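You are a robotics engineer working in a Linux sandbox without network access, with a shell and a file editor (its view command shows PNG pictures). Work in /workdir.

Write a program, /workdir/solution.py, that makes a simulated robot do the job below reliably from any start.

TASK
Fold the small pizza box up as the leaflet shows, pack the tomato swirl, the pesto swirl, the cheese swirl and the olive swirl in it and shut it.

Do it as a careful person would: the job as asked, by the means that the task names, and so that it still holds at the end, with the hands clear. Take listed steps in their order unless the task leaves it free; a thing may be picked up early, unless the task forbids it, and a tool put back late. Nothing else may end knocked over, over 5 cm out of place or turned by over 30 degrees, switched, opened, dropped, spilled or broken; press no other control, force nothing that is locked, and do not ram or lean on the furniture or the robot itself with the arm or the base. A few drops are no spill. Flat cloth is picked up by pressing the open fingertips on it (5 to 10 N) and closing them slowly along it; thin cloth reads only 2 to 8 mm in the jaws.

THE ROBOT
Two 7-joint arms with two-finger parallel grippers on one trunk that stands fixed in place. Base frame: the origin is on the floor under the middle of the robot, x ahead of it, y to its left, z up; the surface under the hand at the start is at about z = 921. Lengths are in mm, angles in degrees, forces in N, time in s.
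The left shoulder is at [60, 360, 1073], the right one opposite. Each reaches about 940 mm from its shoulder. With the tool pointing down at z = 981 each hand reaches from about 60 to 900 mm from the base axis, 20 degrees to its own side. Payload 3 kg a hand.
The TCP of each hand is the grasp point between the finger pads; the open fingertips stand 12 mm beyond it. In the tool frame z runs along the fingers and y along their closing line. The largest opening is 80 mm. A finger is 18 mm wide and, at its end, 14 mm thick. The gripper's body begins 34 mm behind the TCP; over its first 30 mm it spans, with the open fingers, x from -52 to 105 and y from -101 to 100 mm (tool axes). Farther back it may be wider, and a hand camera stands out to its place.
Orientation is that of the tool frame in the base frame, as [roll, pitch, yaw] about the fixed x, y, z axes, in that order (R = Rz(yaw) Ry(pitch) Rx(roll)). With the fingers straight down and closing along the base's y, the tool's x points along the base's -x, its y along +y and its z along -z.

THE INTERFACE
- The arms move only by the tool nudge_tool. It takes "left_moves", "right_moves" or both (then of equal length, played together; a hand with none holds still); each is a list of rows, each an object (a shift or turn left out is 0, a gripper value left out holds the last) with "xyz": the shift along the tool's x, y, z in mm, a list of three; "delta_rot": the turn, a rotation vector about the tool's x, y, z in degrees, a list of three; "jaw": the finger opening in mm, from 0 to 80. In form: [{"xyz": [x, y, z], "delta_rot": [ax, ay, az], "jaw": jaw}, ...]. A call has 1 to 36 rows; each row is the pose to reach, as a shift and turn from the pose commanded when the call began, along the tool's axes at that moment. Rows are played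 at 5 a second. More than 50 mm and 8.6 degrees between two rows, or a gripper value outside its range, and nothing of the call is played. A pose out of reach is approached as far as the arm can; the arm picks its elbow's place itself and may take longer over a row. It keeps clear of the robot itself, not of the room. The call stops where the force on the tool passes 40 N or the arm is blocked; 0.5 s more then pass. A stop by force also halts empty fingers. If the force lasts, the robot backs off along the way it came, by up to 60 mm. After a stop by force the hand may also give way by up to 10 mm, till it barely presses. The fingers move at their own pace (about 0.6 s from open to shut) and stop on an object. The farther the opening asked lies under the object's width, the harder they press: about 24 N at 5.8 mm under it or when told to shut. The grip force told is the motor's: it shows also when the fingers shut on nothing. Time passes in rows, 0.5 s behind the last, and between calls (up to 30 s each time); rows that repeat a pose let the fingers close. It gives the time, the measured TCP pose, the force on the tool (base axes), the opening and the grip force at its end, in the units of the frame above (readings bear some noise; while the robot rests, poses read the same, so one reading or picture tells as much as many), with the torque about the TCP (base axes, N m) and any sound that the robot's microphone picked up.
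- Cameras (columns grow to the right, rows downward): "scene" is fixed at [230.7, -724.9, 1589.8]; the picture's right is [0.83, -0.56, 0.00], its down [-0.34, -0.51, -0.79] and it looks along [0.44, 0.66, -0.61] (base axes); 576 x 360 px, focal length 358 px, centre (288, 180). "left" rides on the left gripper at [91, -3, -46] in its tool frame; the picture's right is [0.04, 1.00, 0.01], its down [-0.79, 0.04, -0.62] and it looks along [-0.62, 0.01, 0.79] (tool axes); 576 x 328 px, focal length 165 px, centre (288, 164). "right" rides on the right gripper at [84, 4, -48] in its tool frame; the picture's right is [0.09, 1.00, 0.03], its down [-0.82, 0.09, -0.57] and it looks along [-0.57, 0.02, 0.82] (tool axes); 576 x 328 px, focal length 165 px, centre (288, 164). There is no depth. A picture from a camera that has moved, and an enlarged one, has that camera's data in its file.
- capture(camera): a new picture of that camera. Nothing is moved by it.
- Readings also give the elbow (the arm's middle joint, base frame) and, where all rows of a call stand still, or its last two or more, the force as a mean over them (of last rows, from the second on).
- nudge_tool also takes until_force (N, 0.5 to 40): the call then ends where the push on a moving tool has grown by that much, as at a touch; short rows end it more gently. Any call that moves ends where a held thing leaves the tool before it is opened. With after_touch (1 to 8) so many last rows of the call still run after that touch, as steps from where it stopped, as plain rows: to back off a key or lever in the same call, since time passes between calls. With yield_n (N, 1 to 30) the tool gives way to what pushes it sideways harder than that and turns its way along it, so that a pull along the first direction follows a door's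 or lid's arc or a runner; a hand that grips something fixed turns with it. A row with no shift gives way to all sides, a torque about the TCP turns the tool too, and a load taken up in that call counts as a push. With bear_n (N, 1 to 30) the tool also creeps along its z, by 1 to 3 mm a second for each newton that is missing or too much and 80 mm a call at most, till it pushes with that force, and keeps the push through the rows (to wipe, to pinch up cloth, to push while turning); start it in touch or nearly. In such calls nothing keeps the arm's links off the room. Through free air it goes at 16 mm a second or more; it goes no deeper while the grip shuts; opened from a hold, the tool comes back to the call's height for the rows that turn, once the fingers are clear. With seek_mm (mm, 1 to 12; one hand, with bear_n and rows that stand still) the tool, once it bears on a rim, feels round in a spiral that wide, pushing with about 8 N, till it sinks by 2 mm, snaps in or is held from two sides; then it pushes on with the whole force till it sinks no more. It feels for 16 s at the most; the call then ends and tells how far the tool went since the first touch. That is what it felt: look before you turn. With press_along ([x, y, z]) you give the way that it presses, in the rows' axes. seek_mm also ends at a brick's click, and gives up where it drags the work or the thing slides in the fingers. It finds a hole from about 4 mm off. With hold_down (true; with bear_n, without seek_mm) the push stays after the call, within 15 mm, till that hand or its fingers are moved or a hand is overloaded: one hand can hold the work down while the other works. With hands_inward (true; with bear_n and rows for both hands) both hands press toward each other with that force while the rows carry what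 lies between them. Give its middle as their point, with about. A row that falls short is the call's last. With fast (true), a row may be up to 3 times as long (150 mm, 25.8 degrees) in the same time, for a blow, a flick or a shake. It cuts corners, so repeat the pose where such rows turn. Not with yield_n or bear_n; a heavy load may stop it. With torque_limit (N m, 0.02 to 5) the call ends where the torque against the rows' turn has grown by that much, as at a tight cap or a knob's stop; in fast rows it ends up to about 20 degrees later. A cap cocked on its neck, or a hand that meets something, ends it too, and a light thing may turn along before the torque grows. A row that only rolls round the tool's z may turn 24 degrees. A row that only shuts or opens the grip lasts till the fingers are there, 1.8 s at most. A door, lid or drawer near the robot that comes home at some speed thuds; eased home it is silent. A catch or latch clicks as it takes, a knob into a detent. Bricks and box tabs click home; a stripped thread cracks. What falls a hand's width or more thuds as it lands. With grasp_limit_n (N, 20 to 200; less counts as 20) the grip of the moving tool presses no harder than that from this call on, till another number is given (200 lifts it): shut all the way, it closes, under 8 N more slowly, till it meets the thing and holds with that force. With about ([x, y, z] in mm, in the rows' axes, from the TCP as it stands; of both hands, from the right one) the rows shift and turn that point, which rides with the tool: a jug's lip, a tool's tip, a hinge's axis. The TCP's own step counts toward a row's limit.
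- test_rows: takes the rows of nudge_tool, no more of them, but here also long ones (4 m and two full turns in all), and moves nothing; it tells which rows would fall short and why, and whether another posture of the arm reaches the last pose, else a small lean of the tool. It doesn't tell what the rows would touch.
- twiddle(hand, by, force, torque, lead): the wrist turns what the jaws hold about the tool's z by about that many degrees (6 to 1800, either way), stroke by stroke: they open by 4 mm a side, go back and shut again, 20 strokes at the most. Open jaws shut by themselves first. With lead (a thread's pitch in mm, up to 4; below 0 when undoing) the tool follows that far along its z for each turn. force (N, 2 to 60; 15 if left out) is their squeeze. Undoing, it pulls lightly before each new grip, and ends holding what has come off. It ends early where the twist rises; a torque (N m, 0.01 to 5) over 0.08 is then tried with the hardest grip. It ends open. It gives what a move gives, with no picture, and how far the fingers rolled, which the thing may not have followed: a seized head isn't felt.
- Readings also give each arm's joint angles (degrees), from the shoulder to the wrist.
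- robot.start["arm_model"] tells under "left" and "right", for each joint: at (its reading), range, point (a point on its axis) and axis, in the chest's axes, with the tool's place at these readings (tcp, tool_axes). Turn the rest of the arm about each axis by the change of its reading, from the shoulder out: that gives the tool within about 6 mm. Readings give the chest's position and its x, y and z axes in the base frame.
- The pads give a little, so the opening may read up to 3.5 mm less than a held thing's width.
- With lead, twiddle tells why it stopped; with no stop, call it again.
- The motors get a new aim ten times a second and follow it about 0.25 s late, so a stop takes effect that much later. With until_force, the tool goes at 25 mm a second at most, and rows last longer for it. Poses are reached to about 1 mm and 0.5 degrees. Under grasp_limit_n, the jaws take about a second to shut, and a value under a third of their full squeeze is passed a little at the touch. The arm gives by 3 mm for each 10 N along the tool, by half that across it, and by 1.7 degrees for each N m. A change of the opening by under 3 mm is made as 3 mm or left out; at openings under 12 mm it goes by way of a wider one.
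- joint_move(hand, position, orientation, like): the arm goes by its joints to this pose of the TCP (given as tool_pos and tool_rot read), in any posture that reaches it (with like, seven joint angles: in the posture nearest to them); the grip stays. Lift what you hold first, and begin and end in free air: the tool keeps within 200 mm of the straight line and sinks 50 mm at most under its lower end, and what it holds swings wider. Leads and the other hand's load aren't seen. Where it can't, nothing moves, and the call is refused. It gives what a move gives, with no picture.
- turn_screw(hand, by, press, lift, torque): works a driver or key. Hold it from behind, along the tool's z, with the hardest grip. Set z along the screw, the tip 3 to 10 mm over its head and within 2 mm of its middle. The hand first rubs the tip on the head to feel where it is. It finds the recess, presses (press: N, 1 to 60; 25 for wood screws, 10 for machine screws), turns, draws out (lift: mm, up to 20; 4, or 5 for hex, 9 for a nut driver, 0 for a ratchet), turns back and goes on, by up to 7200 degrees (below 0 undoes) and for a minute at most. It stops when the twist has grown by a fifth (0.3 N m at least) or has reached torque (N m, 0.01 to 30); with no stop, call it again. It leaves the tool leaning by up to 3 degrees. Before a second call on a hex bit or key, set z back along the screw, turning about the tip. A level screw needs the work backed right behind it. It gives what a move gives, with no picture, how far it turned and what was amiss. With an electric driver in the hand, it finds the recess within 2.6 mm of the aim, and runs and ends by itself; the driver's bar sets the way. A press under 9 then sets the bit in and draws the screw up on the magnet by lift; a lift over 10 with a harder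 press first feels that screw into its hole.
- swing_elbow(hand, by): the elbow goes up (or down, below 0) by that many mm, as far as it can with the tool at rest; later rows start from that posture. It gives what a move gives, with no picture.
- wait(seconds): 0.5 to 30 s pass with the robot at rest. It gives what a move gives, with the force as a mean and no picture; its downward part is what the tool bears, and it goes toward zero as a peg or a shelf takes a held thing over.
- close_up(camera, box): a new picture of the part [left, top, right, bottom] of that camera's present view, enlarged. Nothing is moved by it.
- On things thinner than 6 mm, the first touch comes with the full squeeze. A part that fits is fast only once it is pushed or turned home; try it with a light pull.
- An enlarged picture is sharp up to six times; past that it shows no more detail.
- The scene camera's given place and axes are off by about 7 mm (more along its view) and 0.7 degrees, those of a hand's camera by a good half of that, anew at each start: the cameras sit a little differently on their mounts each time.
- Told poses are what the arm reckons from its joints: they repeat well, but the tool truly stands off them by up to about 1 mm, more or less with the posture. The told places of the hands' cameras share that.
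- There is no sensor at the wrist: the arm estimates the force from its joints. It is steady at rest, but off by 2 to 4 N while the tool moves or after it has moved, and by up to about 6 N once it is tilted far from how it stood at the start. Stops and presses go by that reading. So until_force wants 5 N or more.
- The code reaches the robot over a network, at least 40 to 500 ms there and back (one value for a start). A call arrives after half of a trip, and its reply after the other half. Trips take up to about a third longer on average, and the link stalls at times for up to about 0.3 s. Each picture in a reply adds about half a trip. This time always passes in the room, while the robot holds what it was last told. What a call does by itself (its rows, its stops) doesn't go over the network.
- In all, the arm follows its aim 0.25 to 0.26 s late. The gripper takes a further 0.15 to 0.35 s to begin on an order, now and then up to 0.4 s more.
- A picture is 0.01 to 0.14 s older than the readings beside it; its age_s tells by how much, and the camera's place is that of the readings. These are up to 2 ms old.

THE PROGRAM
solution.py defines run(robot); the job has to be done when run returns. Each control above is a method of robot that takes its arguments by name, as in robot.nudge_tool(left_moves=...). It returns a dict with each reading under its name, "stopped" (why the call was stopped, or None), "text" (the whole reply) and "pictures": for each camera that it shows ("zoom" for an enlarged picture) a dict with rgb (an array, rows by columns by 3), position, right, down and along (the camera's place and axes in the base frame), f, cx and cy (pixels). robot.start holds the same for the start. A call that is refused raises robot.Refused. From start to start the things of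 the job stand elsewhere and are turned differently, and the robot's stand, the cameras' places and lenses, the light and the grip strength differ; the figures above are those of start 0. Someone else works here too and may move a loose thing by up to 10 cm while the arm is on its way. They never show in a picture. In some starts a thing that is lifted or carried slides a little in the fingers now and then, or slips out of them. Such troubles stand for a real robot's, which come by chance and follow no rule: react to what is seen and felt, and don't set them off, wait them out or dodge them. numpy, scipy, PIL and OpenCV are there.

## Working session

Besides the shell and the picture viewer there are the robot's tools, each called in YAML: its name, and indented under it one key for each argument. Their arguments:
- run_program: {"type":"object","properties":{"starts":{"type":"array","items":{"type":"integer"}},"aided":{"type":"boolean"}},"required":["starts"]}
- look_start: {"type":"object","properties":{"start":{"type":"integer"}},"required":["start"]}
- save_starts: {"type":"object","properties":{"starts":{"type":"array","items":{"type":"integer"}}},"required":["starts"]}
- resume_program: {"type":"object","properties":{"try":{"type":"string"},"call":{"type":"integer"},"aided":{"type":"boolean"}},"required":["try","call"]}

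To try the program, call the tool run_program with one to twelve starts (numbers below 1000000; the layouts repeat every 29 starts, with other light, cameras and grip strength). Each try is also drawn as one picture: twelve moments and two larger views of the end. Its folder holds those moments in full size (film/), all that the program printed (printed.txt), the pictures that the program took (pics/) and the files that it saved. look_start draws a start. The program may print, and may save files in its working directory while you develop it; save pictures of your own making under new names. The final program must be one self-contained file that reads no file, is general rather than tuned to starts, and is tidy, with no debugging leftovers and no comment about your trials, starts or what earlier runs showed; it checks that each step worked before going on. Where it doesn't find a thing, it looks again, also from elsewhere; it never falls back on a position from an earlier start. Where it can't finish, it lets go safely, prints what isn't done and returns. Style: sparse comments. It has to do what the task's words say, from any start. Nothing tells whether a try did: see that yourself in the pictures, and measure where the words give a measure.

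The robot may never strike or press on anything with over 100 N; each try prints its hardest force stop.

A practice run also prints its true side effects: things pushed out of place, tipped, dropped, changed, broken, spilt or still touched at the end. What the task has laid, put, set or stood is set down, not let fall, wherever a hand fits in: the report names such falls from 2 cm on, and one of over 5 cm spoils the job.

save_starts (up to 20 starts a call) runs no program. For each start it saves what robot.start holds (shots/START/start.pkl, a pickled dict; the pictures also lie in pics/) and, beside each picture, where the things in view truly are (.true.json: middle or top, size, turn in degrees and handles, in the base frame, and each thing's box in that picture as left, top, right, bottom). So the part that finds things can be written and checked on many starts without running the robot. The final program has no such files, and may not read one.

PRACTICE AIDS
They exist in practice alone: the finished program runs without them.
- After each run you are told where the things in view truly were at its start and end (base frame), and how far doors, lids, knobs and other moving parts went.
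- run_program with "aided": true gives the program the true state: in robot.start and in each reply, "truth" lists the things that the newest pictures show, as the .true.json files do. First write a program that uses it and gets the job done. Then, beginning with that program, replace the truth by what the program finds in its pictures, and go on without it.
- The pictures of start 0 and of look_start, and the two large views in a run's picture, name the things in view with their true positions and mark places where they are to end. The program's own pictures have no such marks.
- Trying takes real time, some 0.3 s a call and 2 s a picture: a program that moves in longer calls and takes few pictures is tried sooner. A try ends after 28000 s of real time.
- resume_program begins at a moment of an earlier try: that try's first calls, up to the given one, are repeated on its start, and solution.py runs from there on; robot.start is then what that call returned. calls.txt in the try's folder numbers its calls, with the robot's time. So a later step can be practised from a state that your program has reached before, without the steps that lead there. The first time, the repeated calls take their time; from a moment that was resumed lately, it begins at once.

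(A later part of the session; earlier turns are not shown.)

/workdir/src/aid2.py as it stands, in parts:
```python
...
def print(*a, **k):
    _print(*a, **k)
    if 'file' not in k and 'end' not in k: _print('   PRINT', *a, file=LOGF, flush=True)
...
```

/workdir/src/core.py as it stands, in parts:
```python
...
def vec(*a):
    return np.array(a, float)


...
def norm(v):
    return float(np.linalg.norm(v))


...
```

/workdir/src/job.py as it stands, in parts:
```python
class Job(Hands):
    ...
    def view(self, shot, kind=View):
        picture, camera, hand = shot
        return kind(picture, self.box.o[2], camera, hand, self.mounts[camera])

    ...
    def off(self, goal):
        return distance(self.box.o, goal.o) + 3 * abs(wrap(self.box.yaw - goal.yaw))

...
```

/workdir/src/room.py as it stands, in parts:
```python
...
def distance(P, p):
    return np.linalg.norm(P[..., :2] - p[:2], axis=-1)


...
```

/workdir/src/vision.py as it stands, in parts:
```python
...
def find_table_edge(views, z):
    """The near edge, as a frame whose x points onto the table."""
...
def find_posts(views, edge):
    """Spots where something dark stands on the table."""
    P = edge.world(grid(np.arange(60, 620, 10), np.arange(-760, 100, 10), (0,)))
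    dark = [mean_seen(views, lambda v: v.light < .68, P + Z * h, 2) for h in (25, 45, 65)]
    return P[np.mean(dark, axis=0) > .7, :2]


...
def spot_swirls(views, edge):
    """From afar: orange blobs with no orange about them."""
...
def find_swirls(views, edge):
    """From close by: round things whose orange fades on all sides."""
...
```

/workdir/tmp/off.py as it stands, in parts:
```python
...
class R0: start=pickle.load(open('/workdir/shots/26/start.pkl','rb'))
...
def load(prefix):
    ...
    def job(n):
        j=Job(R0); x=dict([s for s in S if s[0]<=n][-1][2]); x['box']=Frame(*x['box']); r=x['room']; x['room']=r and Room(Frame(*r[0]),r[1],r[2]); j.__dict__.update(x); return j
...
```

```bash
cd /workdir && cat src/hands.py
```

```text
TOE = (-9, 0, 12)
STAGGER = 35  # Hands that face each other stand this far to either side, clear of the forearms.


def ray(deg):
    return vec(cos(deg), 0, sin(deg))


def lid_point(a, reach, off=CARD / 2):
    """A point of the lid when it has swung up by a degrees, the back wall first."""
    return (vec(-91.5, 0, CARD / 2) + 51.2 * ray(180 - min(90.5, .93 * a))
            + reach * ray(180 - a) + off * ray(270 - a))


class Hands:
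    """The single moves of the folding, in the frame of the box."""

    def __init__(self, robot):
        self.robot = robot
        self.rig = Rig(robot)
        self.box = Frame((0, 0, 921), 0)
        self.angles = dict.fromkeys(CREASES, 0.)
        self.high = 140

    def lifted(self, s, z=None, pose=None):
        p, *rest = pose or self.rig.cmd[s]
        return (p + Z * max(0, self.box.o[2] + (z or self.high) + 12 - p[2]), *rest)

    def travel(self, goals):
        """Up, apart, round, together and, slowly at the last, down."""
        g = self.rig
        up = {s: self.lifted(s) for s in SIDES}
        over = {**up, **{s: self.lifted(s, pose=goal) for s, goal in goals.items()}}
        middle = np.mean([over[s][0][1] for s in SIDES])

        def apart(poses):
            return {s: (within_reach(s, p + Y * SIGN[s] * max(0, 160 - SIGN[s] * (p[1] - middle))), *rest)
                    for s, (p, *rest) in poses.items()}

        turning = max(norm(rotvec(up[s][1].T @ over[s][1])) for s in SIDES) > 35
        g.fly(up, *[apart(up), apart(over)] * turning, over, {s: self.lifted(s, 75, goals[s]) for s in goals})
        low = {s: [goal] for s, goal in goals.items() if goal[0][2] < self.box.o[2] + 87}
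        if low:
            self.play(low, mm=11)

    def play(self, ways, **options):
        if not self.rig.go(ways, **options):
            raise Failed('a hand was stopped')

    def work(self, s, way, **options):
        self.play({s: way}, **options)

    def pressed(self, s, depth):
        """The pose that presses the fingertips on the card; the arm's give makes about 2 N a millimetre."""
        p, R = self.rig.cmd[s]
        low = p[2] + 12 * R[2, 2] - np.abs(R[2, :2]) @ (9, 13.5)
        return p + Z * (self.box.o[2] + CARD - depth - low), R

    def hold(self, s, force=19):
        self.work(s, [self.pressed(s, 6)], mm=2)
        depth = 6 + np.clip((force - self.rig.force(s)[2]) / 2.5, -2, 7)
        self.work(s, [self.pressed(s, depth)], mm=2)

    def pinch(self, *sides):
        g = self.rig
        self.play({s: [(*g.cmd[s], 0)] * 4 for s in sides})
        if not all(.8 < g.last[s + '_opening'] < 7 for s in sides):
            raise Failed('the card is not between the fingers')

    def let_go(self, *sides, jaw=None):
        g = self.rig
        if jaw:
            g.go({s: [(*g.cmd[s], jaw)] * 3 for s in sides})
        for s in sides:
            g.cmd[s] = g.pose(s)
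        g.fly({s: self.lifted(s) for s in sides})

    def presser(self, p, away, lean, forward=0):
        return self.box.pose((*p, 11), turn(Y, forward) @ down(heading(-away), away, lean), 0)

    def wall_grip(self, s, u, lean=15):
        R = turn(X, -SIGN[s]) @ down(90 + 90 * np.sign(u), X * np.sign(u), lean)
        return self.box.pose((u, 87 * SIGN[s], 33), R, np.interp(self.angles[s + ' side'], [65, 86], [70, 28]))

    def slide(self, way, spots):
        """Presses on the flat blank and slides it through a list of places."""
        g, b = self.rig, self.box
        line = unit((*(spots['left'] - spots['right']), 0)) if len(spots) == 2 else Y @ b.R
        self.travel({s: self.presser(p, line * SIGN[s], 6) for s, p in spots.items()})
        self.play({s: [self.pressed(s, 4)] for s in spots}, mm=2)
        frames = [Frame((x, y, b.o[2]), yaw) for x, y, yaw in way]
        self.play({s: [(f.world(b.local(g.cmd[s][0])), f.R @ b.R.T @ g.cmd[s][1]) for f in frames] for s in spots},
                  mm=9)
        self.note('slid')
        self.box = frames[-1]
        self.let_go(*spots)

    def carry(self, s, goal):
        b = self.box
        self.travel({s: self.wall_grip(s, -50), OTHER[s]: self.aside(OTHER[s], b, goal)})
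        self.pinch(s)
        p, R = self.rig.cmd[s]
        self.box = Frame((*goal.o[:2], b.o[2]), goal.yaw)
        self.work(s, [(self.box.world(b.local(p)), goal.R @ b.R.T @ R)], mm=15, deg=3)
        self.let_go(s, jaw=28)

    def aside(self, s, *places):
        y = SIGN[s] * max(SIGN[s] * f.o[1] + 330 for f in places)
        return within_reach(s, vec(places[0].o[0] - 130, y, self.box.o[2] + 230)), down(-45 * SIGN[s]), 80

    def release(self, s):
        """Eases the pressing hand off, so that the card sinks back gently, and lifts both."""
        self.work(s, [self.pressed(s, 1)], mm=4)
        self.work(s, [self.pressed(s, -9)], mm=1.5)
        self.let_go(*SIDES)

    def tilt(self, t, u, hinge, length, raised):
        """Starts a crease: t pins its flap to the table, a finger of the other hand lifts the opposite flap's edge.

        An edge that lies flat holds on the fingertip's corner only for a low lift with the finger upright.
        """
        s, k = OTHER[t], -SIGN[t]
        edge = vec(2 * hinge, 0, 0) + length * ray(raised)
        bite, top, leans = (7, 52, (4.2, 12, 36)) if raised else (5, 20, (4.2, 3, -3))

        def at(bite, z, a=0):
            r, _, z = turn(Y, -a) @ (edge + (-bite, 0, z - min(7, edge[2])))
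            R = turn(Y, -k * max(0, a - 20) / 2) @ down(0, Y * k, np.interp(z, [1, 15, 150], leans))
            return self.box.pose((u, k * (r - hinge), z), R, 50, (0, 25 * k, 12))

        way = [at(bite, -.7, a) for a in (4, 6, 9, *range(12, top + 1, 4))]
        self.travel({s: at(-13, 9), t: self.presser((u + 15 * k, -k * (hinge + 10.5)), -Y * k, 14, 11 * k)})
        self.hold(t, 21)
        self.work(s, [at(-9, 9), at(-7, 4), at(-5, -.7), at(bite, -.7), at(bite, -.7), way[0]], mm=3)
        self.note('bite')
        self.work(s, way)
        self.robot.wait(seconds=4.5)
        self.note('top', look=True)
        self.work(s, way[:5:-1] + [at(-20, 0, 18)] if raised else way[::-1] + [at(bite, 0, 1), at(-12, 0, 1)])
        self.release(t)

    def tilt_tray(self, t):
        """Starts the flap's crease: t pins the flap, the other hand swings the tray up about it."""
        s, hinge = OTHER[t], self.box.world((-315.8, 0, CARD / 2))
        self.travel({s: self.wall_grip(s, 25, 25), t: self.presser((-326.3, 0), -X, 14)})
        self.pinch(s)
        self.hold(t, 21)
        p, R = self.rig.cmd[s]
        way = [(hinge + Q @ (p - hinge), Q @ R) for Q in (turn(self.box.R[:, 1], -a) for a in range(0, 49, 3))]
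        self.work(s, way)
        self.robot.wait(seconds=3.5)
        self.note('top', look=True)
        self.work(s, way[:6:-1])
        self.work(t, [self.pressed(t, -30)], mm=8)
        self.work(s, way[6::-1], mm=12)
        self.let_go(s, jaw=28)

    def fold_over(self, s, holder, hinge, out, radius, now, over):
        """Pushes a raised flap over with the shut fingers and waits for the crease to set."""
        def at(a, gap=0):
            r = gap + np.interp(a, [4, 45], [max(radius, (radius + 7) * cos(now)), radius])
            p = hinge + turn(np.cross(out, Z), a) @ (out * r - Z * CARD / 2) + Z * CARD / 2
            return self.box.pose(p, down(heading(-out), out, np.interp(a, [0, 90, 155, 178], [4, 20, 20, 0])), 0, TOE)

        start = max(4, now - 30)
        self.travel({s: at(start, 20), OTHER[s]: holder})
        self.hold(OTHER[s])
        self.work(s, [at(a) for a in np.linspace(start, over, int((over - start) / 7) + 1)], mm=10)
        self.robot.wait(seconds=5)
        self.note('over', over)
        self.work(s, [at(a) for a in np.linspace(over, 55, 8)] + [at(50, 25)])
        self.let_go(*SIDES)

    def push_ear(self, s, end, now, over):
        """One hand holds the far side wall; a finger of the other pushes an ear round toward its own wall."""
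        k = SIGN[s]

        def at(a):
            # A low push far out keeps the wall from tipping inward, which would jam the ear on the floor.
            radius, z, lean = (np.interp(a, [70, 100], span) for span in ((51, 36), (14, 31), (10, 0)))
            u = 88.3 + radius * cos(a) + CARD / 2 * sin(a)
            pad = 86.5 - radius * sin(a) + CARD / 2 * cos(a) + np.interp(a, [70, 100], [13.5, 0])
            jaw = 54 if a < 105 else np.interp(a, [105, 130], [106, 88.1]) - pad
            return self.box.pose(((u + 9) * end, k * (pad + jaw / 2), z), down(90 + 90 * end, Y * k, lean), jaw)

        start = min(now - 22, 60)
        self.travel({OTHER[s]: self.wall_grip(OTHER[s], -55 * end, 20), s: at(start)})
        self.pinch(OTHER[s])
        self.work(s, [at(a) for a in np.linspace(start, over, int((over - start) / 6))])
        self.robot.wait(seconds=5)
        self.note('over', over, self.rig.last[s + '_opening'])
        self.work(s, [(*at(a)[:2], at(a - 14)[2]) for a in np.linspace(over, 68, 14)])
        self.let_go(*SIDES, jaw=54)

    def on_front(self, s, u, z, lean, jaw, y=0):
        """Fingers astride the front wall; y picks a spot of the hand toward the outer finger."""
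        R = down(-90 * SIGN[s], X, lean)
        return self.box.pose((u, 14 * SIGN[s], z), R, jaw, (0, np.sign(R[0, 1]) * y, 12))

    def lift_front(self, s):
        """The tray is raised for a moment so that a pad gets a full hold on the far edge."""
        t = OTHER[s]
        self.travel({t: self.wall_grip(t, -58, 22), s: self.on_front(s, 208, 9, 4.2, 50, 25)})
        self.pinch(t)
        p, R = self.rig.cmd[t]
        self.work(t, [(p + Z * 14, R)], mm=5)
        self.work(s, [self.on_front(s, u, z, 12, 50, 25) for u, z in ((206, 6), (204, 4), (192.5, 4))], mm=3)
        self.work(t, [(p, R)], mm=5)
        self.note('bite')
        way = [self.on_front(s, *front_point(a, min(4, a / 3), min(4, a / 3), np.interp(a, [30, 75], [43, 37])),
                             12, 50, 25) for a in [3, *range(6, 87, 4)]]
        self.work(s, way, mm=10)
        self.robot.wait(seconds=3)
        self.note('lifted', look=True)
        self.work(s, way[:9:-3], mm=20)
        self.let_go(*SIDES, jaw=50)

    def roll_front(self, s):
        """Pushes the front wall upright, rolls the inner wall over the ears and squeezes the two together.

        The other hand bears on both back ears, which keeps the sides upright and so the front ears low.
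        """
        g, t = self.rig, OTHER[s]
        now = vec(*[self.angles[name] for name in ('front', 'top', 'inner')]) - (3, 0, 0)
        upright = np.maximum(now + (0, 5, 4), (91, 0, 0))
        level = upright + vec(0, .9, .1) * max(0, 180 - upright.sum())

        def pushing(angles, gap=0):
            way = sum(angles)
            if way < 90:
                p = front_point(*angles, 49) + (gap, -np.interp(way, [45, 90], [9, 17]))
            else:
                p = front_point(*angles, 32) + gap * ray(way - 90)[::2]
            return self.on_front(s, *p, 0, 32, -29.5)

        def on_ears(z, jaw):
            return self.box.pose((-84, 0, z), down(0, -X, 25), jaw)

        if now[1:].sum() < 60:
            way = [pushing(now, 14), *map(pushing, np.linspace(now, upright, 6)),
                   *map(pushing, np.linspace(upright, level, 9))]
        else:
            way = [self.on_front(s, 95.5 + 38 * cos(a), 38, 25, 50, 25) for a in range(0, 91, 10)]
            way += [self.on_front(s, 95.5, 41, lean, 50, 25) for lean in (20, 15, 10)]
            way += [self.on_front(s, 95.5, 44, 10, jaw, jaw / 2) for jaw in (44, 44, 38, 38, 32, 32)]
        self.travel({t: on_ears(62, 80), s: way[0]})
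        self.work(t, [on_ears(48, 80)] + [on_ears(48 - d / 4, 80 - d) for d in (0, 7, 14, 21) for _ in range(3)], mm=2.5)
        self.work(s, way + [self.on_front(s, 95.5, z, 0, 32, 16) for z in range(44, 12, -3)], mm=5, tries=2)
        self.note('down', look=True)
        self.work(s, [self.on_front(s, 94, 14, 0, 0, 11)] + [self.on_front(s, 88.2, 16, 0, 0)] * 5, tries=2)
        self.note('shut', look=True)
        if g.last[s + '_opening'] > 22:
            raise Failed('the inner wall did not go down')
        g.fly({t: self.lifted(t, 75)}, {t: self.aside(t, self.box)})
        self.seat_tabs(s)

    def seat_tabs(self, s):
        """Leaning the pinch inward draws the tabs into their slots; the palm presses them home.

        Once they are in, the walls no longer spring against the loosened fingers.
        """
        def at(z, lean, jaw):
            return self.on_front(s, 88.2, z, lean, jaw)

        for grip, z in ((0, 4), (8, -3)) * 2:
            self.work(s, [at(13, 0, grip)] * 6 + [at(5, 0, grip), at(4, -8, grip)] + [at(z, -8, grip)] * 3,
                      mm=2, deg=2, tries=2)
            self.work(s, [at(10, -8, 15)] * 4, mm=3, tries=2)
            self.work(s, [at(12, 0, 15)] + [at(-3, 0, 15)] * 15, mm=2, deg=3, tries=2)
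            self.note('seat', self.rig.last[s + '_gripper_force'], look=True)
            if self.rig.last[s + '_gripper_force'] < .5:
                break
        self.work(s, [at(14, 0, 15)] + [at(14, 0, jaw) for jaw in (24, 40, 64) for _ in range(2)])
        self.let_go(s, jaw=64)

    def press_front(self, s):
        self.travel({s: self.on_front(s, 86, 14, 0, 40), OTHER[s]: self.aside(OTHER[s], self.box)})
        self.seat_tabs(s)

    def lift_lid(self, s):
        """Creases the back wall, lifting by the flap, while the other hand draws the tray within reach."""
        b, t = self.box, OTHER[s]
        grip = self.wall_grip(t, 25, 30)

        def shift(a):
            return -b.R[:, 0] * np.interp(a, [50, 100], [0, 140])

        def at(a, jaw=None):
            flap = np.interp(a, [0, 100], [self.angles['flap'] - 3, 30])
            p = (vec(-91.5, 30 * SIGN[s], CARD / 2) + np.interp(a, [0, 30], [224.3, 227.3]) * ray(180 - a)
                 + 24 * ray(180 - flap - a))
            return Frame(b.o + shift(a), b.yaw).pose(p, down(-90 * SIGN[s], -X, 88 - flap - a), jaw)

        def swing(angles):
            self.play({s: [at(a) for a in angles], t: [(grip[0] + shift(a), grip[1]) for a in angles]})

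        self.travel({t: grip, s: at(0, 36)})
        self.pinch(*SIDES)
        swing(range(0, 101, 4))
        self.robot.wait(seconds=5)
        self.note('lifted', look=True)
        swing([*range(100, 50, -4), 50])
        self.work(s, [at(50, 50)] * 3)
        self.let_go(t, jaw=28)

    def on_lid(self, s, p, y=53.5):
        R = down(-90 * SIGN[s], -X, 28)
        return self.box.pose(p + Y * 12 * SIGN[s], R, 80, (0, np.sign(R[0, 1]) * y, 12))

    def lower_lid(self, s):
        """Pushes the lid over from behind, a finger at the back wall, till the wings are in."""
        g, t = self.rig, OTHER[s]
        self.travel({t: self.wall_grip(t, 62, 33), s: self.on_lid(s, (-325, 0, 75))})
        self.pinch(t)
        self.work(s, [self.on_lid(s, lid_point(a, 170) - 14 * ray(118)) for a in range(25, 61, 5)]
                  + [self.on_lid(s, lid_point(a, np.interp(a, [75, 92, 108, 125], [158, 140, 135, 86])))
                     for a in range(65, 138, 3)], mm=22)
        self.note('over', look=True)
        p, R = g.cmd[t]
        self.work(t, [(p, R, 28)] * 4 + [(p - R[:, 2] * 50, R), self.at_flap((150, 0, 125))], mm=25)
        self.work(s, [self.on_lid(s, lid_point(a, 86)) for a in (144, 152)]
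                  + [self.on_lid(s, lid_point(a, 72.5), 40) for a in (156, 160)], mm=10)
        self.note('down', look=True)

    def at_flap(self, p, lean=25):
        return self.box.pose(p, down(180, X, lean), 40, TOE)

    def tuck_flap(self, s):
        t, at = OTHER[s], self.at_flap

        def tuck(a, flap, reach):
            return at(lid_point(a, 173.1, 0) + reach * ray(180 - a - flap) + CARD / 2 * ray(270 - a - flap))

        self.work(t, [at((112, 0, 125)), tuck(160, 35, 37)], mm=25)
        self.work(t, [tuck(160, a, np.interp(a, [45, 120], [36, 24])) for a in range(45, 121, 15)], mm=4)
        self.note('tucked', look=True)
        self.play({s: [self.on_lid(s, lid_point(a, 72.5), 40) for a in range(160, 172)],
                   t: [tuck(a, 120, 24) for a in range(160, 172)]})
        self.work(t, [at((100, 0, 63)), at((100, 0, 105), 15), at((60, 0, 105), 10)], mm=15)

    def press_lid(self, s):
        self.work(s, [self.at_flap((60, 0, 59), 10)], mm=4)
        self.note('press', look=True)
        self.robot.wait(seconds=6)
        self.let_go(*SIDES)


def front_point(wall, top, inner, reach):
    """(u, z) of a point on the inner wall's outer face, with the three front creases at these angles."""
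    way = wall + top + inner
    return (vec(91.5, 0, CARD / 2) + 51 * ray(wall) + 7.1 * ray(wall + top)
            + reach * ray(way) + CARD / 2 * ray(way - 90))[::2]


def within_reach(s, p, most=760):
    d, most = distance(p, SHOULDER[s]), min(most, 88 + np.sqrt(705 ** 2 - (p[2] + 207 - SHOULDER[s][2]) ** 2))
    return p + (p - SHOULDER[s]) * (1, 1, 0) * (np.clip(d, 290, most) / d - 1)
```

```bash
cd /workdir && cat src/job.py
```

```text
class Job(Hands):
    """Looks, decides on the next move and checks what it did."""

    def __init__(self, robot):
        super().__init__(robot)
        self.mounts = dict.fromkeys((*SIDES, 'scene'), np.zeros(6))
        self.room = None
        self.focus = -78
        self.doubt = 8
        self.kept = []
        self.size = vec(53, 25.5)

    def snap(self, camera):
        picture = self.robot.capture(camera=camera)['pictures'][camera]
        hand = (*self.rig.pose(camera), self.rig.last[camera + '_opening']) if camera in SIDES else None
        return picture, camera, hand

    def view(self, shot, kind=View):
        picture, camera, hand = shot
        return kind(picture, self.box.o[2], camera, hand, self.mounts[camera])

    def fit_box(self, views, place, moved=(), search=0):
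        """The match, place and crease angles that best explain the views, from a guess."""
        def bodies(q):
            return [Frame(q[:3], q[3]).world(b) for b in folded(q[4:])]

        angles = list(self.angles.values())
        for span in (search, search / 5) if search else ():
            steps = np.linspace(-span, span, 15)
            place = best_place(views, folded(angles), place.o[2], place.o[0] + steps, place.o[1] + steps,
                               place.yaw + steps / 3)
        bent = {c for c, a in self.angles.items() if a > 8}
        bent |= {'back'} if bent else set()
        spread = [12, 12, self.doubt, 5] + [12 if c in moved else 2 * (c in bent) for c in CREASES]
        q, _, match = fit_outline(views, bodies, [*place.o, place.yaw, *angles], spread)
        for i in map(CREASES.index, moved):
            trials = np.tile(q, (35, 1))
            trials[:, 4 + i] = np.arange(0, 140, 4)
            q = max(trials, key=lambda t: sum(v.agreement(bodies(t)) for v in views) - abs(t[4 + i] - angles[i]))
        if moved:
            q, _, match = fit_outline(views, bodies, q, spread, (5, 3, 2.5))
        return match.mean(), Frame(q[:3], wrap(q[3])), dict(zip(CREASES, q[4:]))

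    def survey(self, moved=()):
        """Finds the box, and at first the rest of the scene, from high above the table."""
        for shift in (0, 70, -70):
            shots = []
            for x, ys, yaw in ((420, (230, -230), 0), (450, (160, -420), 70), (660, (160, -420), 110)):
                self.travel({s: (vec(x, y + shift, 1250), turn(Z, -yaw * SIGN[s]) @ down(0, X, 25), 80)
                             for s, y in zip(SIDES, ys)})
                shots += [self.snap(s) for s in SIDES]
            views = [self.view(shot) for shot in shots + [self.snap('scene')]]
            if not self.room:
                edge = find_table_edge(views[:-1], self.box.o[2])
                swirls = spot_swirls(views[:-1], edge)
                if len(swirls) < (3 if shift else 4) or distance(swirls, swirls.mean(0)).max() > 190:
                    continue
                self.room = Room(edge, find_posts(views[:-1], edge), swirls.mean(0))
            place = best_place(views, folded(self.angles.values()), self.box.o[2],
                               np.arange(300, 900, 25), np.arange(-500, 250, 25), np.arange(0, 360, 10))
            match, *found = max((self.fit_box(views, p, moved, 35)
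                                 for p in (place, Frame(place.world((-156, 0, 0)), place.yaw + 180))),
                                key=lambda f: f[0])
            self.note('survey', match, self.room.edge.o, self.room.board, self.room.posts.n, self.room.posts.maxes)
            if match > .35:
                self.box, self.angles = found
                return
        raise Failed('the box or the swirls are not to be seen')

    def viewpoints(self):
        line = turn(Z, np.clip(wrap(2 * self.box.yaw) / 2, -45, 20)) @ Y
        middle = self.box.world((self.focus, 0, self.high + 50))
        for s in SIDES:
            p = middle + 115 * SIGN[s] * line
            middle += within_reach(s, p, 735) - p
        return {s: (middle + 88 * k * line, down(heading(-k * line), k * line, 8), 80) for s, k in SIGN.items()}

    def look(self, *moved):
        """Measures the box anew, above all the creases named."""
        for _ in range(4):
            aimed = self.box
            self.travel(self.viewpoints())
            views = [self.view(self.snap(s)) for s in SIDES]
            found = self.fit_box(views, aimed, moved)
            for search in (35, 150):
                if found[0] < .72:
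                    found = max(found, self.fit_box(views, aimed, moved, search), key=lambda f: f[0])
            self.seen(found, moved)
            if found[0] < (.4 if self.doubt else .55):
                self.survey(moved)
                continue
            _, self.box, self.angles = found
            if distance(aimed.o, self.box.o) < 60:
                return
        raise Failed('the box cannot be measured')

    def attempt(self, move, *args, expect=None):
        """Makes a move, gets the hands free if it goes wrong, and looks at what came of it."""
        try:
            move(*args)
            worked = True
        except Failed as trouble:
            print('A move failed:', trouble)
            self.note('failed', look=True)
            self.get_clear()
            worked = False
        self.angles.update(expect or {})
        self.look(*expect or ())
        return worked

    def get_clear(self):
        g = self.rig
        g.carrying = False
        for _ in range(3):
            g.cmd = {s: g.pose(s) for s in SIDES}
            jaws = {s: max(g.last[s + '_opening'], 64) if g.last[s + '_opening'] > .8 else None for s in SIDES}
            try:
                if g.go({s: [(*g.cmd[s], jaws[s])] * 5 + [self.lifted(s)] for s in SIDES}, mm=20):
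                    break
            except Failed as trouble:
                print('A move failed:', trouble)

    def feel_height(self, *sides):
        g, b, heights = self.rig, self.box, []
        for s in sides:
            spots = b.world(grid((-230, -115, 0), (0,), (CARD,)))
            p = spots[np.minimum(self.room.ease(s, spots[:, :2]), self.room.depth(spots) - 60).argmax()]
            reach = 6 + 4 * self.doubt
            self.travel({s: (p + Z * (12 + reach), down(0), 0), OTHER[s]: self.aside(OTHER[s], Frame(p, 0))})
            if g.go({s: [(p + Z * (12 - reach), down(0))]}, mm=2.5, until_force=7):
                raise Failed('the table is not where it was seen')
            heights.append(g.spot(s)[2] - CARD)
            self.let_go(s)
        self.note('height', heights)
        b.o[2] = np.mean(heights)

    def calibrate(self):
        """Finds how the hands' cameras sit by viewing the flat blank from all round."""
        b, shots = self.box, []
        for s in SIDES:
            p = within_reach(s, b.world((-60, 0, 0)), 660)
            for i, (swing, z, lean) in enumerate(((90, 152, 0), (0, 230, 10), (-90, 152, -5), (-175, 220, 0))):
                yaw = heading(p - SHOULDER[s]) + swing * SIGN[s]
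                pose = p + Z * z, down(yaw, turn(Z, yaw) @ X, lean), 80
                (self.rig.fly if i else self.travel)({s: pose, OTHER[s]: self.aside(OTHER[s], Frame(p + 50 * Y * -SIGN[s], 0))})
                shots.append(self.snap(s))
        views = [self.view(shot) for shot in shots]
        flat, part = folded(self.angles.values()), {'left': slice(3, 9), 'right': slice(9, 15)}
        q, _, match = fit_outline(views, lambda q: [Frame((*q[:2], b.o[2]), q[2]).world(body) for body in flat],
                                  [*b.o[:2], b.yaw] + [0] * 12, [10, 10, 3] + [3, 3, 5, .4, .4, .4] * 2,
                                  mounts=lambda q, view: q[part[view.side]])
        self.note('calibrated', q, match * 100)
        if match.min() > .55:
            self.mounts.update({s: q[part[s]] for s in SIDES})
            self.doubt = 0

    def off(self, goal):
        return distance(self.box.o, goal.o) + 3 * abs(wrap(self.box.yaw - goal.yaw))

    def lay_out(self):
        """Slides the blank to where both hands can work on it."""
        self.survey()
        for _ in range(3):
            before = self.box
            self.feel_height('right')
            self.doubt = .01
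            self.look()
            if self.off(before) < 40:
                break
        goal = self.room.stage('sides', self.room.stage('ears'))
        for _ in range(14):
            if self.off(goal) > 18:
                way = self.room.route(self.box, goal)
                spots, count = self.room.stroke(way)
                self.note('stroke', goal.o, goal.yaw, spots.ravel(), way[max(count - 1, 0)], len(way))
                if count > 1:
                    self.attempt(self.slide, way[1:count], dict(zip(SIDES, spots)))
                else:
                    step = 90 * unit(goal.world((-78, 0, 0))[:2] - self.box.world((-78, 0, 0))[:2])
                    self.attempt(self.slide, [way[0] + (*step, 0)], {'right': vec(-60, 0)})
            elif self.doubt:
                self.feel_height(*SIDES)
                self.attempt(self.calibrate)
            else:
                self.focus = -20
                return
        raise Failed('the blank would not go to its place')

    def bring(self, goal):
        for _ in range(3):
            if self.off(goal) > 18:
                self.attempt(self.carry, 'left', goal)

    def begin_pair(self, part, *where):
        """Raises two opposite flaps, each by way of the other, far enough for a finger to get under them."""
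        for _ in range(7):
            s, t = sorted(SIDES, key=lambda side: self.angles[side + part])
            if self.angles[s + part] > 11:
                return
            if self.angles[t + part] < 7:
                self.attempt(self.tilt, t, *where, 0)
            raised = max(4, self.angles[t + part])
            self.attempt(self.tilt, s, *where, raised, expect={s + part: 18, t + part: raised + 5})
        raise Failed('the%ss will not come off the table' % part)

    def crease(self, name, target, limit, move):
        """Folds past the target, by as much as the card has been springing back, until the crease rests there."""
        over = 0
        for _ in range(5):
            now = self.angles[name]
            if now > target - 5 or (over == limit and now > target - 15):
                return
            over = min(limit, max(target / np.median(self.kept or .58), over + 6 * (now > target - 20)))
            if self.attempt(*move(), now, over, expect={name: over * np.median(self.kept or .58)}):
                self.kept += [self.angles[name] / over] * int(.42 < self.angles[name] / over < .85)
        if self.angles[name] < target - 10:
            raise Failed('the %s will not stay folded' % name)

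    def fold_sides(self):
        self.begin_pair(' side', 0, 86.5, 51)
        for s, k in SIGN.items():
            self.crease(s + ' side', 83, 142, lambda: (
                self.fold_over, s, self.presser((15 * k, -40 * k), -Y * k, 8), vec(-15 * k, 86.5 * k, 0), Y * k, 42))

    def fold_ears(self):
        self.bring(self.room.stage('ears', self.box))
        for end, name, target, limit in ((1, ' front ear', 83, 155), (-1, ' back ear', 97, 170)):
            for s in SIDES:
                self.crease(s + name, target, limit, lambda: (self.push_ear, s, end))

    def fold_front(self):
        for _ in range(6):
            if self.angles['front'] < 28:
                self.attempt(self.lift_front, 'right', expect={'front': 47})
                continue
            move = self.press_front if self.angles['front'] > 70 else self.roll_front
            upright = dict.fromkeys(
                ('front', 'top', 'inner', 'left side', 'right side', 'left front ear', 'right front ear'), 89)
            if self.attempt(move, 'right', expect=upright) and self.angles['front'] > 70:
                self.angles.update(upright)
                return
        raise Failed('the tabs do not hold the front wall')

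    def fold_lid(self):
        self.focus = -190
        self.bring(self.room.stage('wings'))
        self.begin_pair(' wing', -244, 82.2, 42.3)
        for _ in range(4):
            if self.angles['flap'] < 11:
                self.attempt(self.tilt_tray, 'left', expect={'flap': 18})
        if self.angles['flap'] < 11:
            raise Failed('the flap will not come off the table')
        self.crease('flap', 72, 150, lambda: (
            self.fold_over, 'left', self.presser((-190, 0), X, 16), vec(-315.8, 0, 0), -X, 34))
        for s, k in SIGN.items():
            self.crease(s + ' wing', 97, 172, lambda: (
                self.fold_over, s, self.presser((STAGGER * k - 244, -35 * k), -Y * k, 16),
                vec(-STAGGER * k - 244, 82.2 * k, 0), Y * k, 34))

    def fit_swirl(self, views, p):
        """(x, y, foot, width, height) of the swirl near p, and each view's match. On the card its foot is in shade."""
        u, v, _ = self.box.local((*p[:2], 0))
        if -316 < u < 90 and abs(v) < 87:
            guess, spread, shade = (*p[:2], self.box.o[2] + CARD, *self.size), (8, 8, 0, 0, 0), vec(0, 0, 6, -1, -6)
        else:
            guess, spread, shade = (*p[:2], self.box.o[2] + 8, *self.size), (8, 8, 6, 4, 1.5), 0
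        q, _, match = fit_outline(views, lambda q: [bun(*q + shade)], guess, spread)
        return q, match

    def see_swirls(self, spot):
        z, views = self.box.o[2], []
        yaw = heading(spot - SHOULDER['left'])
        for k in (1, -1):
            p = within_reach('left', vec(*spot[:2], z + 175) + turn(Z, yaw) @ vec(30, 35 * k, 0), 735)
            self.travel({'left': (p, down(yaw - 15 * k), 80), 'right': self.aside('right', self.box, Frame(p, 0))})
            views.append(self.view(self.snap('left'), PastryView))
        fits = [self.fit_swirl(views, p) for p in find_swirls(views, self.room.edge)]
        self.note('swirls', *[np.r_[q, m * 100] for q, m in fits])
        return [(q, views) for q, match in fits
                if match.mean() > .35 and 40 < q[3] < 66 and q[2] < z + 24 and distance(q, spot) < 190]

    def grasp_for(self, swirl, others):
        """The turn of the hand that leaves the fingers the most room."""
        p, width = vec(*swirl[:2], swirl[2] + 7), swirl[3]
        back = unit((SHOULDER['left'] - p) * (1, 1, 0))
        lean = np.clip((distance(p, SHOULDER['left']) - 765) / 3.6, 0, 25)
        card = np.vstack([np.linspace(b, np.roll(b, 1, axis=0), 20).reshape(-1, 3)
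                          for b in folded(self.angles.values())])
        things = np.vstack([self.box.world(card[card[:, 2] > 20])] + [bun(*q) for q in others])

        def room(yaw):
            near = np.abs((things - p) @ turn(Z, yaw))[:, :2] - (0, width / 2 + 13)
            return min(12, np.linalg.norm(np.maximum(np.abs(near) - (9, 7), 0), axis=1).min())

        turned = max(range(-85, 86, 5), key=lambda a: room(heading(-back) + a) - abs(a) * (1 + lean / 4) / 40)
        R = down(heading(-back) + turned, back, lean)
        return p - 12 * R[:, 2], R, lean

    def transfer(self, swirl, views, others, spot):
        """Takes a swirl with a light squeeze and sets it down at a spot of the tray. True if it got there in hand."""
        g, s = self.rig, 'left'
        p, R, _ = self.grasp_for(swirl, others)
        self.travel({s: (p + Z * 70, R, 80)})
        swirl, match = self.fit_swirl(views + [self.view(self.snap(s), PastryView)], swirl)
        self.note('hover', swirl, match * 100)
        if match[-1] < .4:
            return False
        p, R, lean = self.grasp_for(swirl, others)
        width, in_hand = swirl[3], (bun(*swirl) - p) @ R

        def at(z):
            return self.box.pose((*spot, z), down(45))

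        def set_down(q, Q, *_):
            g.carrying = True
            held = g.go({s: [(q + Z * 4, Q), (q, Q)]}, mm=8)
            g.carrying = False
            self.note('set', held, look=True)
            self.work(s, [(*g.cmd[s], width + 5)] * 5 + [self.lifted(s, 60)], mm=12)
            return held

        g.fly({s: (p + Z * 45, R, width + 11)})
        self.work(s, [(p, R)], mm=8)
        self.work(s, [(p, R, width - 3.4)] * 2)
        self.robot.wait(seconds=1.5)
        self.note('grip', g.last[s + '_opening'], g.last[s + '_gripper_force'])
        self.work(s, [self.lifted(s, 78)], mm=15)
        try:
            for _ in range(3):
                self.work(s, g.sweep(s, g.cmd[s], at(78), 20), mm=25)
                if self.check_load(s, in_hand):
                    return set_down(*at(CARD + 8 + width / 2 * sin(lean)))
        except Failed as trouble:
            print('A move failed:', trouble)
        self.work(s, g.sweep(s, g.cmd[s], self.lifted(s, 78, (p, R)), 20), mm=25)
        set_down(p, R)
        return False

    def check_load(self, s, in_hand):
        """Makes sure that the swirl is still held. True if the tray is still under it."""
        shot, aimed, (p, R) = self.snap(s), self.box, self.rig.pose(s)
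        slid, _, match = fit_outline([self.view(shot, PastryView)], lambda q: [p + (in_hand + q) @ R.T], (0, 0, 0),
                                     (3, 1, 3))
        self.note('load', slid, match * 100, self.rig.last[s + '_gripper_force'], self.rig.last[s + '_opening'])
        if match[0] < .55 and self.rig.last[s + '_gripper_force'] < .35:
            raise Failed('the swirl has left the fingers')
        views = [self.view(shot), self.view(self.snap(OTHER[s]))]
        views[0].hide(p + (in_hand * 1.2 - in_hand.mean(0) * .2 + slid) @ R.T)
        found = self.fit_box(views, aimed)
        if found[0] < .6:
            found = max(found, self.fit_box(views, aimed, search=150), key=lambda f: f[0])
        self.seen(found, ())
        if found[0] > .5:
            self.box = found[1]
        return self.off(aimed) < 12

    def pack(self):
        places, laid = [self.room.board], set()
        self.bring(self.room.stage('pack', self.box))
        for _ in range(12):
            swirls = []
            for place in places:
                if len(swirls) < 4:
                    for q, views in self.see_swirls(place):
                        swirls += [(q, views)] * all(distance(q, known) > 30 for known, _ in swirls)
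            if swirls and not laid:
                self.size = np.median([q[3:] for q, _ in swirls], axis=0)
            half = self.size[0] / 2
            free, loose = {(1, 1), (1, -1), (-1, 1), (-1, -1)}, []
            for q, views in swirls:
                at = self.box.local(q[:3])[:2]
                if tuple(np.sign(at)) in laid & free and half - 3 < np.abs(at).min() and np.abs(at).max() < 75 - half:
                    free.remove(tuple(np.sign(at)))
                else:
                    loose.append((q, views))
            if not free:
                return
            laid -= free
            if loose:
                q, views = min(loose, key=lambda item: distance(item[0], self.box.o))
                others = [other for other, _ in swirls if other is not q]
                corner = max(free, key=lambda c: distance(self.box.world((*c, 0)), self.room.board))
                try:
                    if self.transfer(q, views, others, vec(*corner) * max(32, half + 3)):
                        laid.add(corner)
                except Failed as trouble:
                    print('A move failed:', trouble)
                    self.get_clear()
            else:
                self.look()
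            between = (self.box.o + self.room.board) / 2
            places = [self.box.o, self.room.board, between, between - 200 * X, self.room.board + 150 * Y,
                      self.room.board - 200 * X, between + 120 * X]
        raise Failed('not all four swirls are in the box')

    def close_lid(self):
        if self.angles['back'] + self.angles['lid'] < 168:
            self.lower_lid('left')
            self.tuck_flap('left')
        else:
            self.travel({'left': self.aside('left', self.box), 'right': self.at_flap((60, 0, 105), 10)})
        self.press_lid('right')

    def is_shut(self):
        """A shut box shows a plain block's outline; a wing or flap left outside would spoil it."""
        def bodies(q):
            angles = {**dict.fromkeys(CREASES, 90), 'back': 88, 'lid': q[3]}
            return [Frame((*q[:2], b.o[2]), q[2]).world(body) for body in folded(angles.values())]

        b, views = self.box, [self.view(self.snap(s)) for s in SIDES]
        q, _, match = fit_outline(views, bodies, (*b.o[:2], b.yaw, 89), (10, 10, 4, 5))
        self.note('shut?', q, match * 100)
        return match.mean() > .8 and q[3] > 89

    def shut(self):
        self.look()
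        for _ in range(6):
            if self.angles['back'] + self.angles['lid'] < 22:
                self.bring(self.room.stage('lid', self.box))
                self.focus, self.high = -60, 220
                self.attempt(self.lift_lid, 'left', expect={'back': 33})
                continue
            self.focus, self.high = 0, max(220, np.vstack(folded(self.angles.values()))[:, 2].max() + 45)
            self.attempt(self.close_lid, expect={'back': 88, 'lid': 91, 'flap': 90})
            if self.is_shut():
                return
        raise Failed('the lid is not shut')


def run(robot):
    job = Job(robot)
    steps = [('laying out the blank', job.lay_out), ('the sides', job.fold_sides), ('the ears', job.fold_ears),
             ('the front wall', job.fold_front), ('the wings and flap', job.fold_lid),
             ('packing the swirls', job.pack), ('shutting the lid', job.shut)]
    for i, (_, step) in enumerate(steps):
        try:
            step()
        except (Failed, robot.Refused) as trouble:
            job.get_clear()
            print('Stopped: %s. Not done: %s.' % (trouble, ', '.join(name for name, _ in steps[i:])))
            return
    print('The box is folded, packed and shut.')
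```

```bash
cd /workdir && cat src/aid2.py tmp/off.py tmp/s2.py tmp/x10.py; ls runs | tail -20
```

```text
import pickle, time, base64, traceback
np.set_printoptions(precision=1, suppress=True, linewidth=250)
PIV = {'back wall': (0, 91.6), 'front wall': (0, -91.6), 'left side': (-86.5, 0), 'right side': (86.5, 0)}
TN = {'front': 'front wall', 'top': 'wall top', 'inner': 'inner wall', 'back': 'back wall', 'lid': 'lid', 'flap': 'lid flap'}
for _s in SIDES:
    TN.update({_s + ' side': OTHER[_s] + ' side', _s + ' front ear': OTHER[_s] + ' front ear', _s + ' back ear': OTHER[_s] + ' back ear', _s + ' wing': OTHER[_s] + ' lid wing'})
AB = {c: (''.join(w[0] for w in c.split()) if ' ' in c else c) for c in CREASES}
LOGF = open('log.txt', 'w')
RESUME = None
def things(r):
    t = r.get('truth') or []
    if isinstance(t, dict): t = t.get('things', t)
    return {x['name'].replace('small pizza box ', ''): x for x in t}
class Proxy:
    def __init__(s, robot):
        s.r, s.n, s.start, s.Refused, s.T, s.fresh, s.t, s.shots = robot, 0, robot.start, robot.Refused, things(robot.start), {}, robot.start['time_s'], []
        s.last = robot.start
    def __getattr__(s, name):
        f = getattr(s.r, name)
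        def call(**k):
            try: r = f(**k)
            except s.Refused as e:
                print(s.n, 'REFUSED', e, file=LOGF, flush=True); raise
            s.n += 1; s.t = r.get('time_s', s.t)
            if name in ('capture', 'close_up'):
                s.T.update(things(r)); s.fresh.update(things(r))
                s.shots.append((s.n, k['camera'], {x: s.last[x] for x in s.last if 'tool' in x or 'opening' in x}, things(r)))
            else:
                s.fresh = {}; prev = s.last; s.last = r
                extra = [l for l in r['text'].split('\n') if l.strip() and not l.startswith(('left_', 'right_', 'chest', 'time_s', 'stopped', 'stops so far')) and 'joints allow' not in l]
                if name == 'swing_elbow': print(s.n, '   elbow', k['hand'], np.array(prev[k['hand'] + '_joint angles']).round(), np.array(r[k['hand'] + '_joint angles']).round(), r[k['hand'] + '_elbow'], file=LOGF, flush=True)
                if r['stopped'] or extra: print(s.n, '   !', r['stopped'], *extra, file=LOGF, flush=True)
            return r
        return call
def _log(self, *a): print(self.robot.n, '%.0f' % self.robot.t, *a, file=LOGF, flush=True)
def _tframe(T):
    if 'small pizza box' not in T: return None
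    b = T['small pizza box']; A = [(0, 0)]; B = [b['centre'][:2]]
    for n, p in PIV.items():
        if n in T: A.append(p); B.append(T[n]['pivot'][:2])
    A = np.array(A, float); B = np.array(B, float); a = A - A.mean(0); c = B - B.mean(0)
    yaw = np.degrees(np.arctan2((a[:, 0] * c[:, 1] - a[:, 1] * c[:, 0]).sum(), (a * c).sum())) if len(A) > 3 else b['yaw']
    return Frame(np.append(B.mean(0) - turn(Z, yaw)[:2, :2] @ A.mean(0), b['foot_top_z'][0]), wrap(yaw - 90))
def _state(self, box=None):
    T = self.robot.fresh; f = _tframe(T); box = box or self.box
    return ('true-est %s %.1f%s' % (box.local(f.o), wrap(f.yaw - box.yaw), ' tilt %s' % T['small pizza box']['tilt'] if T['small pizza box'].get('tilt') else '') if f else '')
def _note(self, tag, *a, look=False):
    g = self.rig; more = []
    if look and LOOKS:
        self.robot.capture(camera='scene'); T = self.robot.fresh
        more = ['|', _state(self)] + ['%s %.0f' % (AB[c], T[TN[c]]['now']) for c in CREASES if TN[c] in T and abs(T[TN[c]]['now']) > 1.5]
        if tag in ('seat', 'shut', 'home') and all(TN[c] in T for c in ('front', 'top', 'inner')):
            f, t, i = [T[TN[c]]['now'] for c in ('front', 'top', 'inner')]
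            more = more[:5] + ['tab %.2f %.2f' % (91.5 + 51 * cos(f) + 7.1 * cos(f + t) + 51.4 * cos(f + t + i), 1.6 + 51 * sin(f) + 7.1 * sin(f + t) + 51.4 * sin(f + t + i))]
    _log(self, '  ', tag, *[np.round(np.array(x, float), 1) for x in a], *[f"| {s[0]} {self.box.local(g.spot(s))} F {(g.force(s) @ self.box.R).round()} j{g.last[s + '_opening']}" for s in SIDES if self.box.local(g.spot(s))[2] < 110], *more)
def _seen(self, found, moved):
    m, f, A = found; T = self.robot.fresh
    _log(self, ' SEEN %.2f' % m, f.o, '%.1f' % f.yaw, _state(self, f),
         *['%s%s %.0f%s' % ('*' * (c in moved), AB[c], A[c], '/%.0f' % T[TN[c]]['now'] if TN[c] in T else '') for c in CREASES
           if c in moved or (abs(A[c] - T[TN[c]]['now']) > 4 if TN[c] in T else not T and A[c] > 8)])
Hands.note = _note; Job.seen = _seen
STATES = []
def _save(self, tag):
    STATES.append((self.robot.n, tag, dict(box=(self.box.o, self.box.yaw), angles=dict(self.angles), mounts=dict(self.mounts),
        room=self.room and ((self.room.edge.o, self.room.edge.yaw), self.room.posts.data[:-1], self.room.board), focus=self.focus, high=self.high, size=self.size, doubt=self.doubt, kept=list(self.kept))))
    pickle.dump((STATES, self.robot.shots), open('states.pkl', 'wb'))
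_attempt = Job.attempt
def _att(self, move, *args, **k):
    _save(self, move.__name__)
    _log(self, '>>', move.__name__, *[a if isinstance(a, str) else '%.0f' % a for a in args if np.isscalar(a)], *list(k.get('expect') or ())[:1])
    return _attempt(self, move, *args, **k)
Job.attempt = _att
_init = Job.__init__
def _ini(self, robot):
    _init(self, Proxy(robot)); Job.me = self
    if RESUME:
        n, step, d = pickle.loads(base64.b64decode(RESUME)); self.robot.n = n
        d['box'] = Frame(*d['box']); r = d['room']; d['room'] = r and Room(Frame(*r[0]), r[1], r[2]); self.__dict__.update(d)
        for name in STEPS[:STEPS.index(step)]: setattr(self, name, lambda: None)
Job.__init__ = _ini
STEPS = ['lay_out', 'fold_sides', 'fold_ears', 'fold_front', 'fold_lid', 'pack', 'shut']
STOP = None; LOOKS = True
def _wrap(name):
    f = getattr(Job, name)
    def step(self):
        if STOP and STEPS.index(name) > STEPS.index(STOP): return
        _save(self, name); _log(self, '====', name); print(name, self.robot.n, '%.0f' % self.robot.t, end='; ')
        try: f(self)
        except Failed as e: _log(self, 'FAILED', e); raise
        except Exception: _log(self, traceback.format_exc()); raise
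        finally: _save(self, 'end ' + name)
    setattr(Job, name, step)
for _n in STEPS: _wrap(_n)
_print = print
def print(*a, **k):
    _print(*a, **k)
    if 'file' not in k and 'end' not in k: _print('   PRINT', *a, file=LOGF, flush=True)
def zoom(self, p, cam='scene', mm=260):
    c = self.robot.capture(camera=cam)['pictures'][cam] if cam != 'scene' or not hasattr(self, '_sc') else self._sc
    if cam == 'scene': self._sc = c
    q = self.box.world(p) - c['position']; z = q @ c['along']; w = min(570, mm * c['f'] / z); H = 2 * c['cy']; h = w * H / 576
    u = np.clip([c['cx'] + c['f'] * (q @ c['right']) / z, c['cy'] + c['f'] * (q @ c['down']) / z], [w / 2, h / 2], [576 - w / 2, H - h / 2])
    self.robot.close_up(camera=cam, box=[int(u[0] - w / 2), int(u[1] - h / 2), int(u[0] + w / 2), int(u[1] + h / 2)])
import pickle,sys,time,glob,json,re
from PIL import Image
for f in ['core','vision','room','hands','job']: exec(open(f'/workdir/src/{f}.py').read())
np.set_printoptions(precision=1,suppress=True,linewidth=220)
Hands.note=lambda *a,**k:None
class R0: start=pickle.load(open('/workdir/shots/26/start.pkl','rb'))
def readpic(f):
    j=json.load(open(f.replace('.png','.json'))); j=j.get('camera',j) if isinstance(j.get('camera'),dict) else j
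    return dict(j,rgb=np.array(Image.open(f).convert('RGB')))
def load(prefix):
    d=sorted(glob.glob(f'/workdir/runs/{prefix}*'))[-1]; S,sh=pickle.load(open(d+'/states.pkl','rb'))
    fs=sorted([f for f in glob.glob(d+'/pics/*.png') if 'zoom' not in f],key=lambda f:int(f.split('/')[-1].split('_')[0]))
    cams=[f.split('_')[-1][:-4] for f in fs]; want=[x[1] for x in sh]
    o=max(i for i in range(0,5) if cams[i:i+len(want)]==want)
    shots={}; T={}
    for f,(n,c,r,t) in zip(fs[o:],sh):
        hand=(vec(*r[c+'_tool_pos']),Rot.from_euler('xyz',r[c+'_tool_rot'],degrees=True).as_matrix(),r[c+'_opening']) if c in SIDES else None
        shots[n]=(f,c,hand); T[n]=t
    def job(n):
        j=Job(R0); x=dict([s for s in S if s[0]<=n][-1][2]); x['box']=Frame(*x['box']); r=x['room']; x['room']=r and Room(Frame(*r[0]),r[1],r[2]); j.__dict__.update(x); return j
    return job,lambda n:(readpic(shots[n][0]),*shots[n][1:]),T,shots
def overlay(views,bodies,k=3,pad=12):
    out=[]
    for v in views:
        im=cv2.resize(np.clip(v.rgb*1.4,0,255).astype(np.uint8),None,fx=k,fy=k,interpolation=cv2.INTER_CUBIC)
        px=[v.project(b) for b in bodies]; i,j,t,n=v.outline(px); A=np.vstack(px); P=A[i]+t*(A[j]-A[i]); gap=v.edges(P,n,3)
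        for p,g in zip(P,gap): cv2.circle(im,tuple((p*k).astype(int).tolist()),1,(0,255,0) if abs(g)<1.5 else (255,0,255),-1)
        lo=np.maximum(P.min(0)-pad,0).astype(int)*k; hi=(P.max(0)+pad).astype(int)*k; out.append(im[lo[1]:hi[1],lo[0]:hi[0]])
    H=max(o.shape[0] for o in out); Image.fromarray(np.hstack([np.pad(o,((0,H-o.shape[0]),(0,4),(0,0))) for o in out])).save('/workdir/tmp/v.png')
exec(open('/workdir/tmp/off.py').read())
for d in sorted(glob.glob('runs/079*')+glob.glob('runs/093*')):
    r=d.split('/')[1]; job,shot,T,shots=load(r); ns=sorted(shots)[:4]; j=job(0); TT={}
    for n in sorted(shots)[:5]: TT.update(T[n])
    S=np.array([t['centre'] for k,t in TT.items() if 'swirl' in k])
    V=[j.view(shot(n)) for n in ns]; e=find_table_edge(V,921); a=spot_swirls(V,e)
    PV=[j.view(shot(n),PastryView) for n in ns[::2]]
    import builtins
    _s=summits
    def summits(P,score,least):
        global SC
        sc=score.copy(); SC=[]; F=[]
        for _ in range(6):
            F.append(P[np.unravel_index(sc.argmax(), sc.shape)]); SC.append(sc.max()); sc[np.linalg.norm(P - F[-1], axis=2) < 42] = 0
        return np.array(F)
    b=find_swirls(PV,e); summits=_s
    print(r[-4:],[int(distance(S,p).min()) for p in a],' '.join('%d:%.2f'%(distance(S,p).min(),s) for p,s in zip(b,SC)), e.local(S).round()[:,0].max(), e.local(TT['pop-up socket tower']['centre']).round()[:2] if 'pop-up socket tower' in TT else None, e.local(S.mean(0)).round()[:2])

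def run(robot):
    self = Job(robot); _save(self, 'a')
    try: self.survey()
    finally: _save(self, 'b')
091_start2912
092_start2912
093_start2932
093_start2933
093_start2935
093_start2938
093_start2940
093_start2945
093_start2946
093_start2947
093_start2948
093_start2949
093_start2951
093_start2955
094_start2951
095_start2951
096_start2947
097_start2935
097_start2940
097_start2955
```

```bash
cd /workdir && cat > tmp/s3.py <<'EOF'
exec(open('/workdir/tmp/off.py').read())
def summ(P,score,least):
    global SC
    sc=score.copy(); SC=[]; F=[]
    for _ in range(6):
        F.append(P[np.unravel_index(sc.argmax(), sc.shape)]); SC.append(sc.max()); sc[np.linalg.norm(P - F[-1], axis=2) < 42] = 0
    return np.array(F)
summits=summ
for d in sorted(sum([glob.glob(f'runs/{p}*') for p in sys.argv[1:]],[])):
    r=d.split('/')[1]; job,shot,T,shots=load(r); ns=sorted(shots)[:6]; j=job(0); TT={}
    for n in sorted(shots)[:7]: TT.update(T[n])
    names=[k for k in TT if 'swirl' in k]; S=np.array([TT[k]['centre'] for k in names])
    V=[j.view(shot(n)) for n in ns]; e=find_table_edge(V,921); a=spot_swirls(V,e)
    print(r,'edge',e.o[0],e.yaw)
    print('   spot',' '.join('%s%d:%.2f'%(names[distance(S,p).argmin()][0],distance(S,p).min(),s) for p,s in zip(a,SC)))
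    b=find_swirls([j.view(shot(n),PastryView) for n in ns[::2]],e)
    print('   find',' '.join('%s%d:%.2f'%(names[distance(S,p).argmin()][0],distance(S,p).min(),s) for p,s in zip(b,SC)))
    P=find_posts(V,e); t=TT.get('pop-up socket tower')
    if t is not None and len(P):
        c=vec(*t['centre']); dd=distance(P,c); print('   tower',c,'n',len(P),'within45',(dd<45).sum(),'mean',P[dd<60].mean(0) if (dd<60).any() else None,'far',(dd>60).sum(), P[dd>60].min(0) if (dd>60).any() else '', P[dd>60].max(0) if (dd>60).any() else '')
    else: print('   tower',t and t['centre'],len(P))
EOF
python3 tmp/s3.py 097
```

```text
097_start2935 edge 216.0 0.75
   spot t4:0.94 c7:0.93 p7:0.81 o2:0.52 p173:0.22 p213:0.11
   find t4:0.94 c7:0.90 o13:0.82 p6:0.80 p112:0.54 o334:0.52
   tower [ 675. -558.  996.] n 10 within45 1 mean [ 659.1 -519.2] far 2 [ 632.8 -514.6] [ 642.6 -504.5]
097_start2940 edge 332.0 -0.75
   spot t12:0.98 c15:0.97 p14:0.97 o5:0.90 c293:0.00 c349:0.00
   find t15:0.94 c18:0.92 p12:0.86 o11:0.84 t441:0.55 t92:0.43
   tower [ 768. -529.  984.] n 257 within45 11 mean [ 735.4 -506.2] far 233 [ 382.  -765.4] [ 872.8 -475.3]
097_start2955 edge 324.0 -1.5
   spot c3:0.93 t1:0.59 p0:0.59 o12:0.33 t386:0.00 t494:0.00
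   find t4:1.00 c4:1.00 p3:1.00 o2:0.99 p99:0.58 t384:0.53
   tower [ 760. -522.  982.] n 104 within45 6 mean [ 721.7 -499.4] far 87 [ 375.9 -747.1] [ 885.7 -470.6]
```

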